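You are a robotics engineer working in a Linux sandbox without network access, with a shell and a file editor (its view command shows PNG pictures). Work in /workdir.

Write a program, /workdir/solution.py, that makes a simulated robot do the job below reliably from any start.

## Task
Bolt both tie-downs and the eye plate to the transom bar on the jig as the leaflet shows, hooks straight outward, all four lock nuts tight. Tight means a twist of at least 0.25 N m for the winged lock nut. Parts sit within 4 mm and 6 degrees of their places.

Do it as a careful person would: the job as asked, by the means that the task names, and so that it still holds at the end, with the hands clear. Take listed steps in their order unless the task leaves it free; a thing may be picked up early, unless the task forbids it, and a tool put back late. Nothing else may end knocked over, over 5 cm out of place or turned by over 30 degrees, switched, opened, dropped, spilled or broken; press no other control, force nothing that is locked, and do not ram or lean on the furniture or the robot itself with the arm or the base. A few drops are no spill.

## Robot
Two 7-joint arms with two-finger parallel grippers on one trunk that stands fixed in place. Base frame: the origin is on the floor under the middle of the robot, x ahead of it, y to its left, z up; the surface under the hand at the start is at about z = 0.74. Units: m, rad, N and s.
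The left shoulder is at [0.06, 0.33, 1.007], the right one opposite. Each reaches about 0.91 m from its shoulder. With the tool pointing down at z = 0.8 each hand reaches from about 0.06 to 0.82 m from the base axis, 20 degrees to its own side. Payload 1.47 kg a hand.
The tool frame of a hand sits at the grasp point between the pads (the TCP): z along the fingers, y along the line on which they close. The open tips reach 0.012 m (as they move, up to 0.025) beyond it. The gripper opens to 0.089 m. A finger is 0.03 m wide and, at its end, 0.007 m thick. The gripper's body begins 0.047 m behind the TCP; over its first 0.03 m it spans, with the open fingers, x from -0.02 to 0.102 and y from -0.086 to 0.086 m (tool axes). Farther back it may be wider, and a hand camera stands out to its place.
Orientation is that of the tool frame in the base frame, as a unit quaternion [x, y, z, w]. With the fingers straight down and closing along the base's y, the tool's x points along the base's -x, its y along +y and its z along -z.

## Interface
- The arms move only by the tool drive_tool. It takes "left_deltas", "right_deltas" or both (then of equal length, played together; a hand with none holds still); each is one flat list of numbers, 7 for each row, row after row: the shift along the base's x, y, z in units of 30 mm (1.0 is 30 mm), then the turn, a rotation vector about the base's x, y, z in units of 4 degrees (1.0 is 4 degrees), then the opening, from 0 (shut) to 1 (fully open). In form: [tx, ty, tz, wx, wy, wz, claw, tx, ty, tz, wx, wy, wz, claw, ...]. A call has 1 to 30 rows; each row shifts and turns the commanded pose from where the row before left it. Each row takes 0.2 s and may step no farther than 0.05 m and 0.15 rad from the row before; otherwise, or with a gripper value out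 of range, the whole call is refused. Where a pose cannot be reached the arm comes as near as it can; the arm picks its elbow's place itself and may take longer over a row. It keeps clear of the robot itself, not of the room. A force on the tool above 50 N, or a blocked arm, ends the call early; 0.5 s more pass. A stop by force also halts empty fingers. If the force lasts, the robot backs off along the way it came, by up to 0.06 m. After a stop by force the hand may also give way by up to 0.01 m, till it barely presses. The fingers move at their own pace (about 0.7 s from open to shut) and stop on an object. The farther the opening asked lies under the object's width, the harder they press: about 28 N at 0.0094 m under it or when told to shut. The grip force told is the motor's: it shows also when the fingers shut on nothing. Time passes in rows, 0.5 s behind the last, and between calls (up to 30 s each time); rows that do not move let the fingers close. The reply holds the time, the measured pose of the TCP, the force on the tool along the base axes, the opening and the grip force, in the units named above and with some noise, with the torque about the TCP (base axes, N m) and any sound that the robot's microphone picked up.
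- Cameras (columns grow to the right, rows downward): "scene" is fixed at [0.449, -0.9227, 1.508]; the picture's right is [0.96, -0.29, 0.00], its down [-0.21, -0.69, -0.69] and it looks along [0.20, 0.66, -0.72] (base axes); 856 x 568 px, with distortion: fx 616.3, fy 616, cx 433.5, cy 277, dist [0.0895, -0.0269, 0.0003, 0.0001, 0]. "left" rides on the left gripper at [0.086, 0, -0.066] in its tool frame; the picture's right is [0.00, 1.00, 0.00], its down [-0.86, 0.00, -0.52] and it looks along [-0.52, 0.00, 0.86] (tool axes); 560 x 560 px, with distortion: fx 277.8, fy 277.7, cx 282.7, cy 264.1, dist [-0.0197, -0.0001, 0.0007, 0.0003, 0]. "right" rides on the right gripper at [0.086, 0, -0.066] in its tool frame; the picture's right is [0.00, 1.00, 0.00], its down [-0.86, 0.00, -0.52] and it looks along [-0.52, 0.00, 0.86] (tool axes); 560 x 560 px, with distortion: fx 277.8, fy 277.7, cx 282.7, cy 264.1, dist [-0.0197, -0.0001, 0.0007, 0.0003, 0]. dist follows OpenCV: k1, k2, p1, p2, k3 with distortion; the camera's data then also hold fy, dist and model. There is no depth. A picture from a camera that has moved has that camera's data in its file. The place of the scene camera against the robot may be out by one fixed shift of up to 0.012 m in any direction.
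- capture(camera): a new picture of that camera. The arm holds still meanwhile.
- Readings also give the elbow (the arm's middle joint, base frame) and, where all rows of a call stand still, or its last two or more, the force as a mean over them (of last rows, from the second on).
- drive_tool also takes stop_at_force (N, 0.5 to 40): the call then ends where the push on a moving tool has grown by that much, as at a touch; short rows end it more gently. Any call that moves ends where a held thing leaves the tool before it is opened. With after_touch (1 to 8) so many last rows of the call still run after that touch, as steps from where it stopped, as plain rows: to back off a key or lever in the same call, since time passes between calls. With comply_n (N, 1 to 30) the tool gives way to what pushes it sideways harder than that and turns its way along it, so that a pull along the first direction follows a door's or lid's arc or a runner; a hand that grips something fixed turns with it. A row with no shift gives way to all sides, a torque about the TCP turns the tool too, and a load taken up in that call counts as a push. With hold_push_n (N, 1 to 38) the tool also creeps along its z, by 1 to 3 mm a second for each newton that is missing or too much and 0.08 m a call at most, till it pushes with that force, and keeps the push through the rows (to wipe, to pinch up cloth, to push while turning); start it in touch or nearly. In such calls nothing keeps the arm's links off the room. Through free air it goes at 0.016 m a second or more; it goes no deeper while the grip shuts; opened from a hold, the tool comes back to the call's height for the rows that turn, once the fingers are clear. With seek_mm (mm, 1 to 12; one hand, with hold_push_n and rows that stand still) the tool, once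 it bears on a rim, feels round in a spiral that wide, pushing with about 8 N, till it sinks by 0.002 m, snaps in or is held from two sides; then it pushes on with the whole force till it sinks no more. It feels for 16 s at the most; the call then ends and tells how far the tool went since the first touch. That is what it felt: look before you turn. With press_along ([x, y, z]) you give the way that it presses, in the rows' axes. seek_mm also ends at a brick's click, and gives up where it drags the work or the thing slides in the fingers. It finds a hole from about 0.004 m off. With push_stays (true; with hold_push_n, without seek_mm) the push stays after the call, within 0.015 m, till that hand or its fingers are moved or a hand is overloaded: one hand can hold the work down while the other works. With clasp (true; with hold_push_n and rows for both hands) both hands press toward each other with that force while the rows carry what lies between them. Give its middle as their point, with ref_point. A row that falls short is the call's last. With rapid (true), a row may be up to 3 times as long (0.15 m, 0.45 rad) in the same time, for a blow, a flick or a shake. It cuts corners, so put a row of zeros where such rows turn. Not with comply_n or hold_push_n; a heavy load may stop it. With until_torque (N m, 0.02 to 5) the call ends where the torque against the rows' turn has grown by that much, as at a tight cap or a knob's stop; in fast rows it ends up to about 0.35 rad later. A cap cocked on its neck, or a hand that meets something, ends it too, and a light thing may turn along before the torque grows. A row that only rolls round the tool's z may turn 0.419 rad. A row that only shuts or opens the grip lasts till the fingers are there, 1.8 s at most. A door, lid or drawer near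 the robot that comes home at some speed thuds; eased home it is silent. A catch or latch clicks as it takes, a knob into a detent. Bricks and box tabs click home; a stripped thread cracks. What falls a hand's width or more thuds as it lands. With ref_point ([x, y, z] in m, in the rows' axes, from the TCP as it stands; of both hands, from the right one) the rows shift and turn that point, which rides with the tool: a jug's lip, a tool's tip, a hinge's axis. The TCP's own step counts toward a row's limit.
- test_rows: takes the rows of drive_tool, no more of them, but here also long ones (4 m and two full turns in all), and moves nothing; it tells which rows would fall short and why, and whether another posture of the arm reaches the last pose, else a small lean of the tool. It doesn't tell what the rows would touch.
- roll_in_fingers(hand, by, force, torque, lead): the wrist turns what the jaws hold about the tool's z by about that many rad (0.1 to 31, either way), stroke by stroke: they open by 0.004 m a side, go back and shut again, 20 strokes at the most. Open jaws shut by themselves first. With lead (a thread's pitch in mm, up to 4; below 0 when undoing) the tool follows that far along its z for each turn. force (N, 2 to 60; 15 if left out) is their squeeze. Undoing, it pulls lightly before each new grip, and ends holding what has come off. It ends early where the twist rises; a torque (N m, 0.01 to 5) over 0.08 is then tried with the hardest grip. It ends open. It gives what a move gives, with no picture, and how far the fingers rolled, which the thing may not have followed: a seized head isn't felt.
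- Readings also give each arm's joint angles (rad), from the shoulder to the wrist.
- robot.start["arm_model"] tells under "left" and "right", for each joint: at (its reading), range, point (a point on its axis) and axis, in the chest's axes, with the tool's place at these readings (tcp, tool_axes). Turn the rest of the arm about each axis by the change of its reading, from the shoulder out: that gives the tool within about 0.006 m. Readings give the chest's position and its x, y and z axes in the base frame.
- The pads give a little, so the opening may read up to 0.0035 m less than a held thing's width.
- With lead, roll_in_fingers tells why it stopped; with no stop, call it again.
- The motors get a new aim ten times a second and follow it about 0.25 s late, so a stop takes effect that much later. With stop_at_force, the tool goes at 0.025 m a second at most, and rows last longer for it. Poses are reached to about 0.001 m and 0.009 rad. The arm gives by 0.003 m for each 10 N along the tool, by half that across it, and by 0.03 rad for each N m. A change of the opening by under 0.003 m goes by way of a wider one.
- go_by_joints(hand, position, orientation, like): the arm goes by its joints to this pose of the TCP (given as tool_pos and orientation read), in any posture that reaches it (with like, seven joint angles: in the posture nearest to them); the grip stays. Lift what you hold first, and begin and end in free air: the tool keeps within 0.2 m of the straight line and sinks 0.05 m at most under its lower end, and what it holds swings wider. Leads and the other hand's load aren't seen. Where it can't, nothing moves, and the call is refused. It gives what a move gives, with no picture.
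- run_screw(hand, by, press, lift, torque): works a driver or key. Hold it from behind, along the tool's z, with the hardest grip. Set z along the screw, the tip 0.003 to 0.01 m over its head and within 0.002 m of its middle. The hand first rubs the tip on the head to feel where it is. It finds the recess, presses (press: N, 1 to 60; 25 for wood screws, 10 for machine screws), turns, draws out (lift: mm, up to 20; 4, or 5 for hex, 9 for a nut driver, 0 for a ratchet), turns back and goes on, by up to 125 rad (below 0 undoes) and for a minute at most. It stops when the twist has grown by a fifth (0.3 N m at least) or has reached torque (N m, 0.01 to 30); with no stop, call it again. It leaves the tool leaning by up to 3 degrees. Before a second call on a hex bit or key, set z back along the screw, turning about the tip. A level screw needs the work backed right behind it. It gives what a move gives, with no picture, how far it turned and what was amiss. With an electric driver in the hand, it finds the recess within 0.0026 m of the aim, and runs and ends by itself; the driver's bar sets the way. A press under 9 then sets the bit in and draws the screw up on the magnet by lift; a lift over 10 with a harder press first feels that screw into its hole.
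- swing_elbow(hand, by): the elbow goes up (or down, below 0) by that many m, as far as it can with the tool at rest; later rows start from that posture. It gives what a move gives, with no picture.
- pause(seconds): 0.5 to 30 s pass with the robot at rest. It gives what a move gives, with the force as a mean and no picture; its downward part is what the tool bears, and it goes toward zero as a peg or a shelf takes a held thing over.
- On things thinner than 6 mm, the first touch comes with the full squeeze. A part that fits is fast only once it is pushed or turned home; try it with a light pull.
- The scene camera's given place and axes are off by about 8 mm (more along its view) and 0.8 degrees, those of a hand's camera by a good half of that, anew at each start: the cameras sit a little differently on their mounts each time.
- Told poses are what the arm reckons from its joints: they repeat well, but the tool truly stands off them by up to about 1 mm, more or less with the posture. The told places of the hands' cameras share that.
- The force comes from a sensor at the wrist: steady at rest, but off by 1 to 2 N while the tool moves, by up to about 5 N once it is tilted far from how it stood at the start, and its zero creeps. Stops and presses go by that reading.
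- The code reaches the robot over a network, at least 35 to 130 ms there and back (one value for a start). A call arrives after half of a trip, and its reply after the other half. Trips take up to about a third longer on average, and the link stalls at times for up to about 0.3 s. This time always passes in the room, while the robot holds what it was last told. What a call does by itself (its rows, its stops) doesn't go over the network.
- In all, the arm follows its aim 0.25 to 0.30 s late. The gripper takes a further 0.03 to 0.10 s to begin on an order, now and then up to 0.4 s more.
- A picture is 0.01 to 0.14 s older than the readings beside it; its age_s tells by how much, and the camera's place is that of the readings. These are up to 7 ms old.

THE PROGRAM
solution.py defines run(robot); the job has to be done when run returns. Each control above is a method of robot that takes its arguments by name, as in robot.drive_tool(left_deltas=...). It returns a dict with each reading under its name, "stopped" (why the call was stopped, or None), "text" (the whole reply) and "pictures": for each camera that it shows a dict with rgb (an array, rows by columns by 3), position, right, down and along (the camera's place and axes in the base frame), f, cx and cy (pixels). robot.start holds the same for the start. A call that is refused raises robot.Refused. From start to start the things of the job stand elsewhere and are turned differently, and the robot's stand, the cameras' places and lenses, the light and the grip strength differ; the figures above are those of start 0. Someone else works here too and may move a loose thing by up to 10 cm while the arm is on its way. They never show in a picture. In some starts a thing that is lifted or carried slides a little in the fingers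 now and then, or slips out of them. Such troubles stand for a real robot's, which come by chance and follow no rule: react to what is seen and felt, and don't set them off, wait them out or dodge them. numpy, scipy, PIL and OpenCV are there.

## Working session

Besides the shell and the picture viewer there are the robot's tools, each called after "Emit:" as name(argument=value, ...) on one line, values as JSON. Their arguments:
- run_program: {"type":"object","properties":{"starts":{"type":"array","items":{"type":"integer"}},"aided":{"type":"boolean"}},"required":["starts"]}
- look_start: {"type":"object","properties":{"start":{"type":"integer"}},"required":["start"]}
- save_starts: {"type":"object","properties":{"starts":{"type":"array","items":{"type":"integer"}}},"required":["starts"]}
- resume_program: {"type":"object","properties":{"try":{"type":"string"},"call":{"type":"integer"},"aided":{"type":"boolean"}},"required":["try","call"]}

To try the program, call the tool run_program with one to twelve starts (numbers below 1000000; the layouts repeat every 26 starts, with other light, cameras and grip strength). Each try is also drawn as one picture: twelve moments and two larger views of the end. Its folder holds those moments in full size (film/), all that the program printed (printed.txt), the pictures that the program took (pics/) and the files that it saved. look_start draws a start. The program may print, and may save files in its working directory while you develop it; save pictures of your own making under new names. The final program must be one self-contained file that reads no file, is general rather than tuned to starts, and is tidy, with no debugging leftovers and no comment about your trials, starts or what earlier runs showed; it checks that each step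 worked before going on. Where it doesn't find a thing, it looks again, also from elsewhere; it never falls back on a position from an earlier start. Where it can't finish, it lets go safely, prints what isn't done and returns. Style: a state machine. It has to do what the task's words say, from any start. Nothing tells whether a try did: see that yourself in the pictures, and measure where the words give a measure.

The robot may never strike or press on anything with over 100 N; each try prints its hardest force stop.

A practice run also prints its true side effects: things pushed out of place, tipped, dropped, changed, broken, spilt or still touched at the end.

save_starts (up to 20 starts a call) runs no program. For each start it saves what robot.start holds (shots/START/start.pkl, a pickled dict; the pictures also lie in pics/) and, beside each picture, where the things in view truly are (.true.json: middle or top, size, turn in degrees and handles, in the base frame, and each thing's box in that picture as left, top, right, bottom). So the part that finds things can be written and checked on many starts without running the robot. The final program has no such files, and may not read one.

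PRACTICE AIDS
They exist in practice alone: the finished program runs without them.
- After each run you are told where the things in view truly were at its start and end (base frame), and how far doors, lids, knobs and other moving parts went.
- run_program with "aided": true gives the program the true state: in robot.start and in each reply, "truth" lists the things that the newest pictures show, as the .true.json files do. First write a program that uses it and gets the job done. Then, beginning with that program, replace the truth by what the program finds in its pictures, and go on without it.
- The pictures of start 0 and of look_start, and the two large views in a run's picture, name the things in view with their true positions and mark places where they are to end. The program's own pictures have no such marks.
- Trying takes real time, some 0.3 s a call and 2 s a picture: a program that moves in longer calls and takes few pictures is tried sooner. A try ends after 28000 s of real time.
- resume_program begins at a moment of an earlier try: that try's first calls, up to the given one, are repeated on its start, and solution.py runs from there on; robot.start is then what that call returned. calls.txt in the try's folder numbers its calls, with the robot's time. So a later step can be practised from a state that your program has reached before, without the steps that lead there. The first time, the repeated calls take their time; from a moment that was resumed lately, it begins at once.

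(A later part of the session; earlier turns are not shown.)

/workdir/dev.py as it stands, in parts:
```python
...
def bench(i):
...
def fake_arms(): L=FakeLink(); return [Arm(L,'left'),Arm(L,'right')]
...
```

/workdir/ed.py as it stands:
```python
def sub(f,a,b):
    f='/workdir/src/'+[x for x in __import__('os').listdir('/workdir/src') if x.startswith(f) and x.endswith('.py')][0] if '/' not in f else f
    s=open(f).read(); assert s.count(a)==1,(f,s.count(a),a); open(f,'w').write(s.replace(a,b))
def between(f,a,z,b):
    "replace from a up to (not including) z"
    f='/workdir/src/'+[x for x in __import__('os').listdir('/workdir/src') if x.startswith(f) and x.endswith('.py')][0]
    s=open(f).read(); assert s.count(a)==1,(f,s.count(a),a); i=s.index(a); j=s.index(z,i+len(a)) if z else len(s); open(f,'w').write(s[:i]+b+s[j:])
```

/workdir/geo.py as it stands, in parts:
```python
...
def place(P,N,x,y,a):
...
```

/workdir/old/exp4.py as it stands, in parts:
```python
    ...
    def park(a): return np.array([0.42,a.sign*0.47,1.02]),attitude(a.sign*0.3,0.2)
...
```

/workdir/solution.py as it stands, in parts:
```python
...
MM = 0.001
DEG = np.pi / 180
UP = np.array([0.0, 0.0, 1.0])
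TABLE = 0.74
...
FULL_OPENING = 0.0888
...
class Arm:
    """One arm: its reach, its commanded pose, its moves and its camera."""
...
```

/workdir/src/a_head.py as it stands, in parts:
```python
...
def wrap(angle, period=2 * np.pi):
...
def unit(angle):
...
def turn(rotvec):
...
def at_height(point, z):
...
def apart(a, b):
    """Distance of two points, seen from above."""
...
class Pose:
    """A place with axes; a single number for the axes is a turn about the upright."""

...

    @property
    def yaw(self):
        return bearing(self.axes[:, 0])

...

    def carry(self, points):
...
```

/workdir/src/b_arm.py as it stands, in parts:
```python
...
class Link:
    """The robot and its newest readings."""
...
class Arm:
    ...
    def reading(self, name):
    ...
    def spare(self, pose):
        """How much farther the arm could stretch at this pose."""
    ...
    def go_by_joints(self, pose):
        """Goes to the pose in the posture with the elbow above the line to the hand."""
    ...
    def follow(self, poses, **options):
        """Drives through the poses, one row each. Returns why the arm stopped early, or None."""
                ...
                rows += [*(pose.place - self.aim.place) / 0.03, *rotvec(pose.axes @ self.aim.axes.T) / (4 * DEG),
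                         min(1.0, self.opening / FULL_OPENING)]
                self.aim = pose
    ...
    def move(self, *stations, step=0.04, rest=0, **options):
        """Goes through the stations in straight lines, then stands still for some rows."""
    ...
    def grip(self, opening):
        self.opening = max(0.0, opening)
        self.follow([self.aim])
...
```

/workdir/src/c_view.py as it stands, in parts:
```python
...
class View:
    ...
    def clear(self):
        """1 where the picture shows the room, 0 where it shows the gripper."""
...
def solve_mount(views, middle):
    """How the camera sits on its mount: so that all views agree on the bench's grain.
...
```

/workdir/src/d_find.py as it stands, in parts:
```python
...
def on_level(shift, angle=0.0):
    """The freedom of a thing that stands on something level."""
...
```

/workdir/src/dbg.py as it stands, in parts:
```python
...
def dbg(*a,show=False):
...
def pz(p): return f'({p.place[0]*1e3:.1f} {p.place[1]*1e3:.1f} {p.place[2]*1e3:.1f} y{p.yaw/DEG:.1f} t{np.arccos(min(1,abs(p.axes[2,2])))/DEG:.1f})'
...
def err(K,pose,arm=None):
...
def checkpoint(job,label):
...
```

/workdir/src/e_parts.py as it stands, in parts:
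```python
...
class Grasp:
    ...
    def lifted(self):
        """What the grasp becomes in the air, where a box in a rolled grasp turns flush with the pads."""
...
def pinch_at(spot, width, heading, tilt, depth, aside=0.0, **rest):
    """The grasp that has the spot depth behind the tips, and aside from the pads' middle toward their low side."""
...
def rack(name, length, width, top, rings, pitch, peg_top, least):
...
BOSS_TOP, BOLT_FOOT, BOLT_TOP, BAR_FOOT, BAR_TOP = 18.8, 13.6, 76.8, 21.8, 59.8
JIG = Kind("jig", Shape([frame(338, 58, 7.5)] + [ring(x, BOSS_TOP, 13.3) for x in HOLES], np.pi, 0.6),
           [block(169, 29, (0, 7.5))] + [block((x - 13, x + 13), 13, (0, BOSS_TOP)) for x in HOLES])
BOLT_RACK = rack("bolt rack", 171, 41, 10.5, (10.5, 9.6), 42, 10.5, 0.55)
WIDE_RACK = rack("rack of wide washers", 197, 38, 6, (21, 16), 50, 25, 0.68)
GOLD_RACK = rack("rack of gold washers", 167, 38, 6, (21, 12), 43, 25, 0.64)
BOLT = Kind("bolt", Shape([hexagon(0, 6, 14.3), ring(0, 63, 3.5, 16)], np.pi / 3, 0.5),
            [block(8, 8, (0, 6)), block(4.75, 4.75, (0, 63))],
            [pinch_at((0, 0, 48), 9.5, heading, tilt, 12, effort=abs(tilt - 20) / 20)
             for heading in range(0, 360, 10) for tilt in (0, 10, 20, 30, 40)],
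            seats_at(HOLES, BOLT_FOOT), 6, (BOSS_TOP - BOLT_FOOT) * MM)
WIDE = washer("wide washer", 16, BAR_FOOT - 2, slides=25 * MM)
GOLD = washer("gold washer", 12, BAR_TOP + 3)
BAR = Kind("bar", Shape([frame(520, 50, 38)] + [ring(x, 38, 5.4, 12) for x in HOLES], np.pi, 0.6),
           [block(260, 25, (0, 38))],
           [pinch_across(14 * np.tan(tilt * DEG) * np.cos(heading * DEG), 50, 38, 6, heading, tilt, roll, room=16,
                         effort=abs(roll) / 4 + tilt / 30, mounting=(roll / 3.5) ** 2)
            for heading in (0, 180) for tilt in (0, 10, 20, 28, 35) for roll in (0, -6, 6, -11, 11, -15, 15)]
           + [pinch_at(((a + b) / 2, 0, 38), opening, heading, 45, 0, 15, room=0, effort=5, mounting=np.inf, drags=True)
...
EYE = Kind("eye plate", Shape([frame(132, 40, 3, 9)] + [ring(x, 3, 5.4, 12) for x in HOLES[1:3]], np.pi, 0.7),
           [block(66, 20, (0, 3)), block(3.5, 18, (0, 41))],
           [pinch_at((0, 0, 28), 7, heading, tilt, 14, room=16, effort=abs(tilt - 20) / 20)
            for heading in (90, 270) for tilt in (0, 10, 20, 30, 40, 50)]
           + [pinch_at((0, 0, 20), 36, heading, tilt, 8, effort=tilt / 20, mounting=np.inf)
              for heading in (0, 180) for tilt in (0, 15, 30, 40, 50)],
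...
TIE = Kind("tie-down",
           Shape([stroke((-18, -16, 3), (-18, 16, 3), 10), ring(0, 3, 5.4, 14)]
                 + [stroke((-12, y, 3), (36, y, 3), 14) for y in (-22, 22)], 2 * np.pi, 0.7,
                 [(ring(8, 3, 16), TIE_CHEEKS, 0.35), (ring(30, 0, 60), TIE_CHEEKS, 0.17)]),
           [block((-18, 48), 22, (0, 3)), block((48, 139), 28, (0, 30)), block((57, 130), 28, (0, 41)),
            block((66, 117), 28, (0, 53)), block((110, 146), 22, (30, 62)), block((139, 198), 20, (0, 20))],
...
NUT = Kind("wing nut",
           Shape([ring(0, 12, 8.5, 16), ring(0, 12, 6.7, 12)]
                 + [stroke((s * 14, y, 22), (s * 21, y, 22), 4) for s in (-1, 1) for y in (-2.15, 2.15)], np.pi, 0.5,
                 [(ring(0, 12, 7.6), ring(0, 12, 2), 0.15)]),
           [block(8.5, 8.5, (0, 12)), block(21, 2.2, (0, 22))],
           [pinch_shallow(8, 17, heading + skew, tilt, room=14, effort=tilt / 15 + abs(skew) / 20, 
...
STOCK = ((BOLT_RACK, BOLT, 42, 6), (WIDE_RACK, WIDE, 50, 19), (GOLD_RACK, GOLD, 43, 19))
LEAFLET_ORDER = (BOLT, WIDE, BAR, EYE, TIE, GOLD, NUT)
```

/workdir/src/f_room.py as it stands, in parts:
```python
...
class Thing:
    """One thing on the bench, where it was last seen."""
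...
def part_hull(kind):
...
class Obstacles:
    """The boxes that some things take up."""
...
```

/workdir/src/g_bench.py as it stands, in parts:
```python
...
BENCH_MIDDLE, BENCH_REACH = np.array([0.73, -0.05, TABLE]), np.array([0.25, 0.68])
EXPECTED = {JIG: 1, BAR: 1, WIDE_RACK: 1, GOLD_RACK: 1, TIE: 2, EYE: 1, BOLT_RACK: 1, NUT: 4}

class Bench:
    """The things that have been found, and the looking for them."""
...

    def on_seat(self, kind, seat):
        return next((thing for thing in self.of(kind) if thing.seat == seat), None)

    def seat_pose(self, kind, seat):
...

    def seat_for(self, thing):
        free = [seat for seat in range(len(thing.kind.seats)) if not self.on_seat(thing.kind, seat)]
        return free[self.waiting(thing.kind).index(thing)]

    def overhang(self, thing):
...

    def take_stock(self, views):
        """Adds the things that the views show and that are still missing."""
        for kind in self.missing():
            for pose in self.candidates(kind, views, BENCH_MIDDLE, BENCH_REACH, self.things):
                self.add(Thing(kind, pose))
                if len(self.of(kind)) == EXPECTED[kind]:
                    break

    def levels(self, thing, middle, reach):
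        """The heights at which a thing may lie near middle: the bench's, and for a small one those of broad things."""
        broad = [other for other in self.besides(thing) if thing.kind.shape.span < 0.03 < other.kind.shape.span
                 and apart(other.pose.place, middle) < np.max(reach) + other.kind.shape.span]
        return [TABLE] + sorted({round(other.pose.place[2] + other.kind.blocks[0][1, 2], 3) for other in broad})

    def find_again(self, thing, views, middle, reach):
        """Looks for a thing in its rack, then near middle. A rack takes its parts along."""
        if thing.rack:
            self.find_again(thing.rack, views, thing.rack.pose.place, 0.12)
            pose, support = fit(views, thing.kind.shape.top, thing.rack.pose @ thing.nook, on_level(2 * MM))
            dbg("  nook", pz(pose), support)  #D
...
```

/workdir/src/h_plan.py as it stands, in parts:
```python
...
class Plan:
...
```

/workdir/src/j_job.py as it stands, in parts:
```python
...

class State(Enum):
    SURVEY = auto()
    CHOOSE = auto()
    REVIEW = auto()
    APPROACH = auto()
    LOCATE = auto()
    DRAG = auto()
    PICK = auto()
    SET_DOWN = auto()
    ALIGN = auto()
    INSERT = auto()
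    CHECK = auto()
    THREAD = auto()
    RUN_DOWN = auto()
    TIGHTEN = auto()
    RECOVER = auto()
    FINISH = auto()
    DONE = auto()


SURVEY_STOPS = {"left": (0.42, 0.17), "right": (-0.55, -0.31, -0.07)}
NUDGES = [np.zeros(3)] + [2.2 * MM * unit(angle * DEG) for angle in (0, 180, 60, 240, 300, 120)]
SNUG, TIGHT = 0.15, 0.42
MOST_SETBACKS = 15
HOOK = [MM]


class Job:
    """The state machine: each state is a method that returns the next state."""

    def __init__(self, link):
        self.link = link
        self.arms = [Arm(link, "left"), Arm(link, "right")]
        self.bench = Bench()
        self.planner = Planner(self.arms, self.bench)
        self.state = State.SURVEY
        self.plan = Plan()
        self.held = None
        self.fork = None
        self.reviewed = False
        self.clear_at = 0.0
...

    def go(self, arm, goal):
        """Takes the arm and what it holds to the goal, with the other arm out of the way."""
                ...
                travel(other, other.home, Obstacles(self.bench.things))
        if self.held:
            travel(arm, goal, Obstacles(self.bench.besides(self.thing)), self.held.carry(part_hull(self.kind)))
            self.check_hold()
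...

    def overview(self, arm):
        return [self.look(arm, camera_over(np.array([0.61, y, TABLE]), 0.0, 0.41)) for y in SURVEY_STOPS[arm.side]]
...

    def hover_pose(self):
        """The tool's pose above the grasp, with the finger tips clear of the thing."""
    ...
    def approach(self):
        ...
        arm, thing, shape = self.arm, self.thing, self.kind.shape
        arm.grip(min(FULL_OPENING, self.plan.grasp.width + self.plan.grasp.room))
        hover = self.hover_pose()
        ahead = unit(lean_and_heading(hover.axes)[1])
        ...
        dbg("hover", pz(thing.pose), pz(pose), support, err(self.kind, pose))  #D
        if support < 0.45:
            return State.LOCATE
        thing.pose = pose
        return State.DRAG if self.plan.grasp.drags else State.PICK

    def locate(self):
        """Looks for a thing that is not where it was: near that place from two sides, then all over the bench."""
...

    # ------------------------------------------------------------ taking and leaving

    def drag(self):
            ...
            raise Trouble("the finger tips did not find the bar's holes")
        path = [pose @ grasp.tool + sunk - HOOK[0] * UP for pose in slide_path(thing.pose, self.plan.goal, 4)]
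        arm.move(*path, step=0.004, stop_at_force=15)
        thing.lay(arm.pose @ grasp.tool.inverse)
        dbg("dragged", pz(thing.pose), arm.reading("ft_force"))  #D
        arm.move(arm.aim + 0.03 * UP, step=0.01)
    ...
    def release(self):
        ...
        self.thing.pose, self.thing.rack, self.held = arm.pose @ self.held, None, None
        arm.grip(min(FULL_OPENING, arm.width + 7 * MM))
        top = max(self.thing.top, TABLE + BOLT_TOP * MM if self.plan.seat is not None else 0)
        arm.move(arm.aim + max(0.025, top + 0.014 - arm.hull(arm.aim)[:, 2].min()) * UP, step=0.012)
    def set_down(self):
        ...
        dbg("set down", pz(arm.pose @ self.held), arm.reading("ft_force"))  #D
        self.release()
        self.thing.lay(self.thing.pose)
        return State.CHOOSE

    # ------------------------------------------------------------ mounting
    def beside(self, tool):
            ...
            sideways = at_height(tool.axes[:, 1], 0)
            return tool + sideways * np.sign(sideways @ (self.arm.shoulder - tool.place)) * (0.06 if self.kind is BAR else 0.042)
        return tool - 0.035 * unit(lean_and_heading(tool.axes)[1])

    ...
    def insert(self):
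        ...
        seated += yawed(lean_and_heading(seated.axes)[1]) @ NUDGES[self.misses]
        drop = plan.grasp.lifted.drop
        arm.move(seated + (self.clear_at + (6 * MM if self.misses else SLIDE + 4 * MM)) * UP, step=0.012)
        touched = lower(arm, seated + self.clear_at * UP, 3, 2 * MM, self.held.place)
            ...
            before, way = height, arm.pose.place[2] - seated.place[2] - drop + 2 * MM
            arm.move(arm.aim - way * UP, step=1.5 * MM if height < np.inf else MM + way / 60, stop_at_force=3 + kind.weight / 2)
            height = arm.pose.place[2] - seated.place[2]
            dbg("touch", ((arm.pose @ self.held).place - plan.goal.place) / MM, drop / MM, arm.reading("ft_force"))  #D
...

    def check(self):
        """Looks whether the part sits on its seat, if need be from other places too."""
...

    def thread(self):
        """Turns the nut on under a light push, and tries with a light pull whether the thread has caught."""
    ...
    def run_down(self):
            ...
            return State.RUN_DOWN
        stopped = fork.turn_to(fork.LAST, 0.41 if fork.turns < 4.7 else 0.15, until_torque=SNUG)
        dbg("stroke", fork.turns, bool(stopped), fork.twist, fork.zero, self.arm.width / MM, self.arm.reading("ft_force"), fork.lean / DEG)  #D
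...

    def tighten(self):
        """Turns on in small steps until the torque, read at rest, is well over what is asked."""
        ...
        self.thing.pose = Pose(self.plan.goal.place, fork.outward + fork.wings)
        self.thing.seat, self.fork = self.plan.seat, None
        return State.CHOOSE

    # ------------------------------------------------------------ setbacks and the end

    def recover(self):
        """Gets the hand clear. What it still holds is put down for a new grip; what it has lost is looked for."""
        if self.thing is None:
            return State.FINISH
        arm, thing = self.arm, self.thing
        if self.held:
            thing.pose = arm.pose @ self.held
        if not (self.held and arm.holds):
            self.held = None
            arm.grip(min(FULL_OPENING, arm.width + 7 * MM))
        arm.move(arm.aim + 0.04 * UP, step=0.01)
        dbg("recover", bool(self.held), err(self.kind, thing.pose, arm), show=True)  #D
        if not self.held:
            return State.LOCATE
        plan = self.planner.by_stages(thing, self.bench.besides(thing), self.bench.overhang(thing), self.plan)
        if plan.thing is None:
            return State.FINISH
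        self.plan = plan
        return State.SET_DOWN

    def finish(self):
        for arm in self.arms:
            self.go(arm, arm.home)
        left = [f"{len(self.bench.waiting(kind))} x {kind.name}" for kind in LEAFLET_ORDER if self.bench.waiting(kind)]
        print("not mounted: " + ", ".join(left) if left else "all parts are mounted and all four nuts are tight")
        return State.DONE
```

```bash
cd /workdir && cat > /tmp/e1.py <<'EOF'
import sys; sys.path.insert(0,'/workdir')
from ed import *
between('j_','class State(Enum):','    @property\n    def arm(self):','''class State(Enum):
    SURVEY = auto()
    SEARCH = auto()
    CHOOSE = auto()
    REVIEW = auto()
    APPROACH = auto()
    LOCATE = auto()
    DRAG = auto()
    PICK = auto()
    SET_DOWN = auto()
    ALIGN = auto()
    INSERT = auto()
    CHECK_BOLT = auto()
    STRAIGHTEN = auto()
    CHECK = auto()
    THREAD = auto()
    RUN_DOWN = auto()
    TIGHTEN = auto()
    RECOVER = auto()
    FINISH = auto()
    DONE = auto()


OVERVIEW_YS = {"left": (0.42, 0.17), "right": (-0.55, -0.31, -0.07)}
VANTAGES = ((0.61, 0.41), (0.76, 0.29), (0.66, 0.34), (0.56, 0.29))  # the camera's x, and its height over the bench
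NUDGES = [np.zeros(3)] + [2.2 * MM * unit(angle * DEG) for angle in (0, 180, 60, 240, 300, 120)]
FAINT, FAIR, SURE = 0.3, 0.45, 0.6  # shares of a thing's edges that a picture confirms
SNUG, TIGHT = 0.15, 0.42  # N m
FEWEST_TURNS, MOST_TURNS = 4.7, 9.0
PATIENCE = 20  # setbacks after which no new carry is begun


class Job:
    """The state machine: each state is a method that returns the next state."""

    def __init__(self, link):
        self.link = link
        self.arms = [Arm(link, "left"), Arm(link, "right")]
        self.bench = Bench()
        self.planner = Planner(self.arms, self.bench)
        self.state = State.SURVEY
        self.plan = Plan()
        self.held = None
        self.fork = None
        self.reviewed = False
        self.clear_at = 0.0
        self.misses = 0
        self.searches = 0
        self.setbacks = 0
        self.faults = []

    def run(self):
        while self.state is not State.DONE:
            checkpoint(self, self.state.name)  #D
            try:
                self.state = getattr(self, self.state.name.lower())()
            except Trouble as trouble:
                self.state = self.setback(trouble, State.RECOVER)
        undone = [f"{count} x {kind.name} not mounted" for kind in LEAFLET_ORDER
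                  if (count := len(self.bench.free_seats(kind)))] + self.faults
        print("not done: " + ", ".join(undone) if undone else "done: all parts are mounted and all four nuts are tight")

    def setback(self, reason, remedy):
        """Tells what went wrong. Returns the state that deals with it, unless too much has gone wrong."""
        print(f"{self.state.name.lower()}: {reason}")
        dbg("SETBACK", self.state.name, reason)  #D
        self.setbacks += 1
        if self.state is State.FINISH:
            return State.DONE
        return remedy if self.setbacks <= PATIENCE + 4 else State.FINISH

''')
between('j_','    def go(self, arm, goal):','        if self.held:\n            travel','''    def park(self, arm):
        """Takes an empty arm home, and there back into its plain posture."""
        travel(arm, arm.home, Obstacles(self.bench.things))
        arm.go_by_joints(arm.home)

    def go(self, arm, goal):
        """Takes the arm and what it holds to the goal, with the other arm out of the way."""
        for other in self.arms:
            if other is not arm and apart(other.aim.place, other.home.place) > 0.01:
                self.park(other)
''')
between('j_','    def overview(self, arm):','    def hover_pose','''    def overview(self, arm, x, height):
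        """Pictures of the arm's side of the bench."""
        views = [self.look(arm, camera_over(np.array([x, y, TABLE]), 0.0, height)) for y in OVERVIEW_YS[arm.side]]
        self.park(arm)
        return views

    def survey(self):
        """Finds how the cameras sit on their mounts, and where the things are."""
        views = []
        for arm in self.arms:
            arm.go_by_joints(arm.home)
        for arm in self.arms:
            high = self.overview(arm, *VANTAGES[0])
            middle = np.array([0.66, 0.27 * arm.sign, TABLE])
            low = [self.look(arm, camera_over(middle, heading * DEG, 0.25, tilt * DEG))
                   for heading, tilt in ((0, 35), (80, 0), (0, 0), (-80, 0))]
            arm.mount, agreeing = solve_mount(high + low, middle)
            dbg("mount", arm.mount[:3] / MM, arm.mount[3:] / DEG, agreeing)  #D
            views += high
        self.bench.take_stock(views)
        return State.SEARCH

    def search(self):
        """Looks over the bench for what is missing, each time from other places."""
        for _ in VANTAGES:
            if not self.bench.missing():
                break
            dbg("missing", [kind.name for kind in self.bench.missing()], show=True)  #D
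            self.searches += 1
            vantage = VANTAGES[self.searches % len(VANTAGES)]
            self.bench.take_stock([view for arm in self.arms for view in self.overview(arm, *vantage)])
        if missing := self.bench.missing():
            return self.setback("not found: " + ", ".join(kind.name for kind in missing), State.FINISH)
        return State.CHOOSE

    def review(self):
        self.bench.review([view for arm in self.arms for view in self.overview(arm, *VANTAGES[0])])
        self.reviewed = True
        return State.CHOOSE

    def choose(self):
        """Plans the next carry; one that needs room on the bench waits for a fresh look at it."""
        kind = next((kind for kind in LEAFLET_ORDER if self.bench.waiting(kind)), None)
        if kind is None or self.setbacks > PATIENCE:
            return State.FINISH
        self.plan = self.planner.next_step(kind)
        if not self.reviewed and (kind is BAR or self.plan.seat is None):
            return State.REVIEW
        if self.plan.thing is None:
            hope = any(thing.shunned for thing in self.bench.things)
            for thing in self.bench.things:
                thing.shunned = ()
            return self.setback(f"no way is left to mount the {kind.name}", State.CHOOSE if hope else State.FINISH)
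        self.reviewed = self.reviewed and self.plan.seat is None
        dbg("-----", self.kind.name, self.plan.seat, self.arm.side, pz(self.plan.grasp.tool), self.plan.cost, pz(self.plan.goal))  #D
        return State.APPROACH

''')
sub('j_','''        arm.grip(min(FULL_OPENING, self.plan.grasp.width + self.plan.grasp.room))
''','''        if arm.askew:
            dbg("askew", arm.reading("joint angles"))  #D
            self.park(arm)
        arm.grip(self.plan.grasp.width + self.plan.grasp.room)
''')
sub('j_','''        if support < 0.45:
            return State.LOCATE
''','''        if support < (FAINT if thing.shunned else FAIR):
            return self.setback(f"the {self.kind.name} is not where it was seen", State.LOCATE)
''')
between('j_','    def locate(self):','    # ------------------------------------------------------------ taking','''    def look_around(self):
        """Looks from two sides for the thing near its last place. Returns whether it lies there."""
        arm, thing = self.arm, self.thing
        middle = at_height(thing.pose.carry(part_hull(self.kind).mean(0)), TABLE)
        outward = arm.outward(middle)
        views = [self.look(arm, camera_over(middle + 0.05 * unit(outward + side * DEG), outward, 0.28))
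                 for side in (-125, 125)]
        return self.bench.find_again(thing, views, thing.pose.place, 0.14)

    def locate(self):
        """Finds the thing anew. If it has not moved, it will be taken in another way."""
        thing, before = self.thing, self.thing.pose
        if not self.look_around():
            self.bench.things.remove(thing)
            self.plan = Plan()
            return State.SEARCH
        dbg("located", self.kind.name, pz(before), pz(thing.pose), err(self.kind, thing.pose), show=True)  #D
        moved = apart(thing.pose.place, before.place) > 4 * MM or abs(wrap(thing.pose.yaw - before.yaw)) > 3 * DEG
        thing.shunned = () if moved else (*thing.shunned, self.plan.grasp)
        return State.CHOOSE

''')
sub('j_','''sunk - HOOK[0] * UP for pose in slide_path(thing.pose, self.plan.goal, 4)]
        arm.move(*path, step=0.004, stop_at_force=15)''','''sunk - 4.5 * MM * UP for pose in slide_path(thing.pose, self.plan.goal, 4)]
        arm.move(*path, step=0.004, stop_at_force=28)''')
sub('j_','''        dbg("dragged", pz(thing.pose), arm.reading("ft_force"))  #D''','''        dbg("dragged", pz(thing.pose), pz(self.plan.goal), arm.reading("ft_force"))  #D''')
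sub('j_','''        arm.grip(min(FULL_OPENING, arm.width + 7 * MM))
        top =''','''        arm.grip(arm.width + 7 * MM)
        top =''')
sub('b_','self.opening = max(0.0, opening)','self.opening = float(np.clip(opening, 0.0, FULL_OPENING))')
sub('b_','min(1.0, self.opening / FULL_OPENING)]','self.opening / FULL_OPENING]')
sub('j_','''            return tool + sideways * np.sign(sideways @ (self.arm.shoulder - tool.place)) * (0.06 if self.kind is BAR else 0.042)
''','''            sideways *= np.sign(sideways @ (self.arm.shoulder - tool.place))
            return tool + sideways * (0.06 if self.kind is BAR else 0.042)
''')
sub('j_','drop = plan.grasp.lifted.drop\n','drop = max(plan.grasp.lifted.drop, kind.slides)\n')
sub('j_','''            arm.move(arm.aim - way * UP, step=1.5 * MM if height < np.inf else MM + way / 60, stop_at_force=3 + kind.weight / 2)
''','''            step = 1.5 * MM if height < np.inf else MM + way / 60
            arm.move(arm.aim - way * UP, step=step, stop_at_force=3 + kind.weight / 2)
''')
sub('j_','''        self.release()
        return State.CHECK

''','''        self.release()
        return self.first_check()

''')
between('j_','    def check(self):','    def thread(self):','''    def first_check(self):
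        """What a part that was let go at its seat asks for first: a bolt leans easily until the bar holds it."""
        self.thing.pose, self.misses = self.plan.goal, 0
        return State.CHECK_BOLT if self.kind in (BOLT, WIDE) else State.CHECK

    def confirm(self, shape, pose):
        """How well the camera confirms that a shape stands at the pose; it looks from elsewhere too if need be."""
        arm, large, best = self.arm, shape.span > 0.03, 0.0
        middle = pose.carry(shape.top[:, :3].mean(0))
        tools = [camera_over(middle, arm.outward(middle) + swing * DEG, 0.15, tilt * DEG)
                 for swing, tilt in ((0, 10), (50, 20), (-50, 0))]
        for tool in [arm.aim] * large + tools:
            seen, support = self.bench.pinpoint(self.look(arm, tool), shape.top, pose, on_level(3 * MM, 3 * DEG * large))
            dbg("check", self.kind.name, (seen.place - pose.place) / MM, wrap(seen.yaw - pose.yaw) / DEG, support, err(self.kind, self.plan.goal))  #D
            if apart(seen.place, pose.place) < 2.5 * MM:
                best = max(best, support)
            if best > SURE:
                break
        return best

    @property
    def socket(self):
        """Where the head of the bolt belongs that is being worked at."""
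        return Pose(at_height(self.plan.goal.place, TABLE + BOLT_FOOT * MM))

    def check_bolt(self):
        """Looks whether the bolt's tip stands right above its socket."""
        if self.confirm(BOLT.shape, self.socket) <= SURE:
            self.misses += 1
            return self.setback("the bolt does not stand upright", State.STRAIGHTEN if self.misses < 4 else State.FINISH)
        if self.kind is not BOLT:
            return State.CHECK
        self.thing.seat = self.plan.seat
        return State.CHOOSE

    def straighten(self):
        """Rights a leaning bolt by shutting the fingers round its shank, from two sides in turn."""
        arm, socket = self.arm, self.socket
        for swing in (45, -45):
            tool = socket @ pinch_at((0, 0, 50), 9.5, arm.outward(socket.place) / DEG + swing, 20, 10).tool
            arm.grip(64 * MM)
            self.go(arm, tool + 0.04 * UP)
            if not lower(arm, tool, 3, 4 * MM):
                arm.follow([arm.aim])
                for opening in (40, 26, 17, 11.5, 30):
                    arm.grip(opening * MM)
            arm.move(arm.aim + 0.04 * UP, step=0.01)
        return State.CHECK_BOLT

    def check(self):
        """Looks whether the part sits on its seat. In doubt, it makes sure that the part does not lie beside it."""
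        support = self.confirm(self.kind.shape, self.plan.goal)
        if support <= SURE:  #D
            dbg("UNCONFIRMED", self.kind.name, support, show=True)  #D
        if support < FAINT or support <= SURE and self.look_around():
            return self.setback(f"the {self.kind.name} is not on its seat", State.LOCATE)
        self.thing.seat = self.plan.seat
        return State.CHOOSE

''')
sub('j_','''                arm.follow([arm.aim])
                for opening''','''                for opening''')
between('j_','        stopped = fork.turn_to(fork.LAST','    def tighten','''        stopped = fork.turn_to(fork.LAST, 0.41 if fork.turns < FEWEST_TURNS else 0.15, until_torque=SNUG)
        dbg("stroke", fork.turns, bool(stopped), fork.twist, fork.zero, self.arm.width / MM, self.arm.reading("ft_force"), fork.lean / DEG)  #D
        if stopped or fork.twist > SNUG:
            return State.TIGHTEN
        if fork.turns < MOST_TURNS:
            return State.RUN_DOWN
        self.fork = None
        self.arm.follow(fork.way_out())
        return self.setback("the nut does not get tight", State.LOCATE)

''')
sub('j_','''        self.thing.seat, self.fork = self.plan.seat, None
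''','''        self.thing.seat, self.fork = self.plan.seat, None
        if fork.turns < FEWEST_TURNS:
            self.faults.append("a wing nut binds before it is down")
''')
between('j_','    def recover(self):',None,'''    def recover(self):
        """Gets the hand clear. What it still holds is put down for a new grip; what it has lost is looked for."""
        arm, thing, plan = self.arm, self.thing, self.plan
        if thing is None or thing.seat is not None:
            return State.SEARCH if self.bench.things else State.SURVEY
        if self.held:
            thing.pose = arm.pose @ self.held
        if not (self.held and arm.holds):
            self.held = None
            arm.grip(arm.width + 7 * MM)
        arm.move(arm.aim + 0.04 * UP, step=0.01)
        dbg("recover", bool(self.held), pz(thing.pose), err(self.kind, thing.pose, arm), show=True)  #D
        if self.fork:
            self.fork.engaged, self.misses = False, 0
            return State.RUN_DOWN
        if not self.held:
            at_seat = plan.seat is not None and apart(thing.pose.place, plan.goal.place) < 8 * MM
            return self.first_check() if at_seat and self.kind is not NUT else State.LOCATE
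        plan = self.planner.by_stages(thing, self.bench.besides(thing), self.bench.overhang(thing), plan)
        if plan.thing is None:
            return State.FINISH
        self.plan = plan
        return State.SET_DOWN

    def finish(self):
        """Lowers what is still held until it rests, lets go of it and takes both hands away."""
        if self.held:
            self.arm.move(self.arm.aim - (self.arm.aim.place[2] - TABLE) * UP, step=3 * MM, stop_at_force=4)
            self.release()
        for arm in self.arms:
            self.park(arm)
        return State.DONE


def run(robot):
    Job(Link(robot)).run()
''')
sub('g_','''    def seat_for(self, thing):
        free = [seat for seat in range(len(thing.kind.seats)) if not self.on_seat(thing.kind, seat)]
        return free[self.waiting(thing.kind).index(thing)]
''','''    def seat_for(self, thing):
        return self.free_seats(thing.kind)[self.waiting(thing.kind).index(thing)]
''')
sub('g_','''    def on_seat(self, kind, seat):
        return next((thing for thing in self.of(kind) if thing.seat == seat), None)
''','''    def free_seats(self, kind):
        return [seat for seat in range(len(kind.seats)) if all(thing.seat != seat for thing in self.of(kind))]
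''')
sub('g_','EXPECTED = {JIG: 1, BAR: 1, WIDE_RACK: 1, GOLD_RACK: 1, TIE: 2, EYE: 1, BOLT_RACK: 1, NUT: 4}','EXPECTED = {JIG: 1, BAR: 1, WIDE_RACK: 1, GOLD_RACK: 1, TIE: 2, EYE: 1, BOLT_RACK: 1, NUT: 4, WIDE: 4, GOLD: 4, BOLT: 4}')
between('g_','    def take_stock(self, views):','    def find_again','''    def take_stock(self, views):
        """Adds the things that the views show and that are still missing. A rack's parts come with the rack."""
        racked = [kind for rack_kind, kind, _, _ in STOCK if not self.of(rack_kind)]
        for kind in [kind for kind in self.missing() if kind not in racked]:
            for pose in self.findings(kind, views, BENCH_MIDDLE, BENCH_REACH, self.things):
                self.add(Thing(kind, pose))
                if len(self.of(kind)) == EXPECTED[kind]:
                    break

    def findings(self, kind, views, middle, reach, others):
        """The candidates on the bench and then, for a small part, those on top of the broad things near middle."""
        broad = [other for other in others if kind.shape.span < 0.03 < other.kind.shape.span
                 and apart(other.pose.place, middle) < np.max(reach) + other.kind.shape.span]
        yield from self.candidates(kind, views, middle, reach, others, TABLE)
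        for other in broad if self.begun else ():
            level = other.pose.place[2] + other.kind.blocks[0][1, 2]
            yield from self.candidates(kind, views, other.pose.place, other.kind.shape.span + 0.02, others, level)

''')
EOF
python3 /tmp/e1.py && grep -n "levels\|begun" src/*.py
```

```text
src/d_find.py:63:    levels = np.unique(shape.edges[:, 2])
src/d_find.py:65:    for level in levels:
src/d_find.py:72:        for level, spectrum in zip(levels, spectra):
src/g_bench.py:92:        for other in broad if self.begun else ():
src/g_bench.py:105:        pose = next((pose for level in self.levels(thing, middle, reach)
src/j_job.py:33:PATIENCE = 20  # setbacks after which no new carry is begun
```

```bash
cd /workdir && cat > /tmp/e2.py <<'EOF'
import sys; sys.path.insert(0,'/workdir')
from ed import *
between('g_','    def take_stock(self, views):','    def find_again','''    def take_stock(self, views):
        """Adds the things that the views show and that are still missing. A rack's parts come with the rack."""
        racked = [kind for rack_kind, kind, _, _ in STOCK if not self.of(rack_kind)]
        for kind in [kind for kind in self.missing() if kind not in racked]:
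            for pose in self.candidates(kind, views, BENCH_MIDDLE, BENCH_REACH, self.things):
                self.add(Thing(kind, pose))
                if len(self.of(kind)) == EXPECTED[kind]:
                    break

    def levels(self, thing, middle, reach):
        """The heights at which a thing may lie near middle: the bench's, and for a small one those of broad things."""
        broad = [other for other in self.besides(thing) if thing.kind.shape.span < 0.03 < other.kind.shape.span
                 and apart(other.pose.place, middle) < reach + other.kind.shape.span]
        return [TABLE] + sorted({round(other.pose.place[2] + other.kind.blocks[0][1, 2], 3) for other in broad})

''')
EOF
python3 /tmp/e2.py && grep -n "levels\|begun\|on_seat" src/*.py; python3 build.py && python3 -m pyflakes solution.py 2>/dev/null | head; python3 build.py final && awk 'length>120{print FILENAME":"FNR": "length}' solution.py; sed -n 60,135p src/j_job.py
```

```text
src/d_find.py:63:    levels = np.unique(shape.edges[:, 2])
src/d_find.py:65:    for level in levels:
src/d_find.py:72:        for level, spectrum in zip(levels, spectra):
src/g_bench.py:87:    def levels(self, thing, middle, reach):
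src/g_bench.py:102:        pose = next((pose for level in self.levels(thing, middle, reach)
src/j_job.py:33:PATIENCE = 20  # setbacks after which no new carry is begun
solution.py:585: 123
solution.py:596: 124
solution.py:599: 125
solution.py:757: 121
solution.py:942: 122
solution.py:984: 121
solution.py:1107: 121
solution.py:1155: 122
solution.py:1628: 121
solution.py:1644: 121
            except Trouble as trouble:
                self.state = self.setback(trouble, State.RECOVER)
        undone = [f"{count} x {kind.name} not mounted" for kind in LEAFLET_ORDER
                  if (count := len(self.bench.free_seats(kind)))] + self.faults
        print("not done: " + ", ".join(undone) if undone else "done: all parts are mounted and all four nuts are tight")

    def setback(self, reason, remedy):
        """Tells what went wrong. Returns the state that deals with it, unless too much has gone wrong."""
        print(f"{self.state.name.lower()}: {reason}")
        dbg("SETBACK", self.state.name, reason)  #D
        self.setbacks += 1
        if self.state is State.FINISH:
            return State.DONE
        return remedy if self.setbacks <= PATIENCE + 4 else State.FINISH

    @property
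    def arm(self):
        return self.plan.arm

    @property
    def thing(self):
        return self.plan.thing

    @property
    def kind(self):
        return self.plan.thing.kind

    def park(self, arm):
        """Takes an empty arm home, and there back into its plain posture."""
        travel(arm, arm.home, Obstacles(self.bench.things))
        arm.go_by_joints(arm.home)

    def go(self, arm, goal):
        """Takes the arm and what it holds to the goal, with the other arm out of the way."""
        for other in self.arms:
            if other is not arm and apart(other.aim.place, other.home.place) > 0.01:
                self.park(other)
        if self.held:
            travel(arm, goal, Obstacles(self.bench.besides(self.thing)), self.held.carry(part_hull(self.kind)))
            self.check_hold()
        else:
            travel(arm, goal, Obstacles(self.bench.things))

    def check_hold(self):
        self.thing.pose = self.arm.pose @ self.held
        if not self.arm.holds:
            raise Trouble(f"the {self.kind.name} is not in the fingers")

    # ------------------------------------------------------------ finding

    def look(self, arm, pose):
        self.go(arm, pose)
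        return arm.picture()

    def overview(self, arm, x, height):
        """Pictures of the arm's side of the bench."""
        views = [self.look(arm, camera_over(np.array([x, y, TABLE]), 0.0, height)) for y in OVERVIEW_YS[arm.side]]
        self.park(arm)
        return views

    def survey(self):
        """Finds how the cameras sit on their mounts, and where the things are."""
        views = []
        for arm in self.arms:
            arm.go_by_joints(arm.home)
        for arm in self.arms:
            high = self.overview(arm, *VANTAGES[0])
            middle = np.array([0.66, 0.27 * arm.sign, TABLE])
            low = [self.look(arm, camera_over(middle, heading * DEG, 0.25, tilt * DEG))
                   for heading, tilt in ((0, 35), (80, 0), (0, 0), (-80, 0))]
            arm.mount, agreeing = solve_mount(high + low, middle)
            dbg("mount", arm.mount[:3] / MM, arm.mount[3:] / DEG, agreeing)  #D
            views += high
        self.bench.take_stock(views)
        return State.SEARCH
```

```bash
cd /workdir && cat > x12.py <<'EOF'
def _skip(self):
    self.thing.pose = Pose(self.fork.foot, self.fork.outward + self.fork.wings); self.thing.seat = self.plan.seat; self.fork=None
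    return State.CHOOSE
Job.run_down=_skip
def main(job): job.run()
EOF
python3 build.py x12.py && export OMP_NUM_THREADS=1 && cat > /tmp/t3.py <<'EOF'
import sys; sys.path.insert(0,'/workdir')
from dev import *
A=fake_arms(); arm=A[1]
for x in (.685,.735):
  for y in (-0.28,-0.05,0.15):
    s=Pose((x,y,TABLE+BOLT_FOOT*MM))
    for a in A:
        out=[]
        for swing in (45,-45):
            t=s@pinch_at((0,0,50),9.5,a.outward(s.place)/DEG+swing,20,10).tool; out.append(round(a.spare(t)*1e3))
        m=s.place+0.008*UP
        for swing,tilt in ((0,10),(50,20),(-50,0)):
            t=camera_over(m,a.outward(m)+swing*DEG,0.15,tilt*DEG); out.append((round(a.spare(t)*1e3),round(t.place[2]*1e3)))
        print(x,y,a.side,out)
EOF
python3 /tmp/t3.py
```

```text
0.685 -0.28 left [-95, -95, (-94, 821), (-87, 817), (-151, 824)]
0.685 -0.28 right [150, 150, (152, 821), (157, 817), (95, 824)]
0.685 -0.05 left [46, 46, (48, 821), (54, 817), (-9, 824)]
0.685 -0.05 right [93, 93, (94, 821), (100, 817), (37, 824)]
0.685 0.15 left [127, 127, (128, 821), (134, 817), (71, 824)]
0.685 0.15 right [-10, -10, (-9, 821), (-2, 817), (-66, 824)]
0.735 -0.28 left [-131, -131, (-130, 821), (-123, 817), (-187, 824)]
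0.735 -0.28 right [101, 101, (102, 821), (108, 817), (45, 824)]
0.735 -0.05 left [3, 3, (5, 821), (11, 817), (-52, 824)]
0.735 -0.05 right [47, 47, (48, 821), (55, 817), (-9, 824)]
0.735 0.15 left [79, 79, (80, 821), (86, 817), (23, 824)]
0.735 0.15 right [-50, -50, (-49, 821), (-42, 817), (-106, 824)]
```

```bash
cd /workdir && python3 - <<'EOF'
from ed import *
sub('j_','swing * DEG, 0.15, tilt * DEG)','swing * DEG, 0.175, tilt * DEG)')
EOF
python3 build.py x12.py
```

```text
(no output)
```

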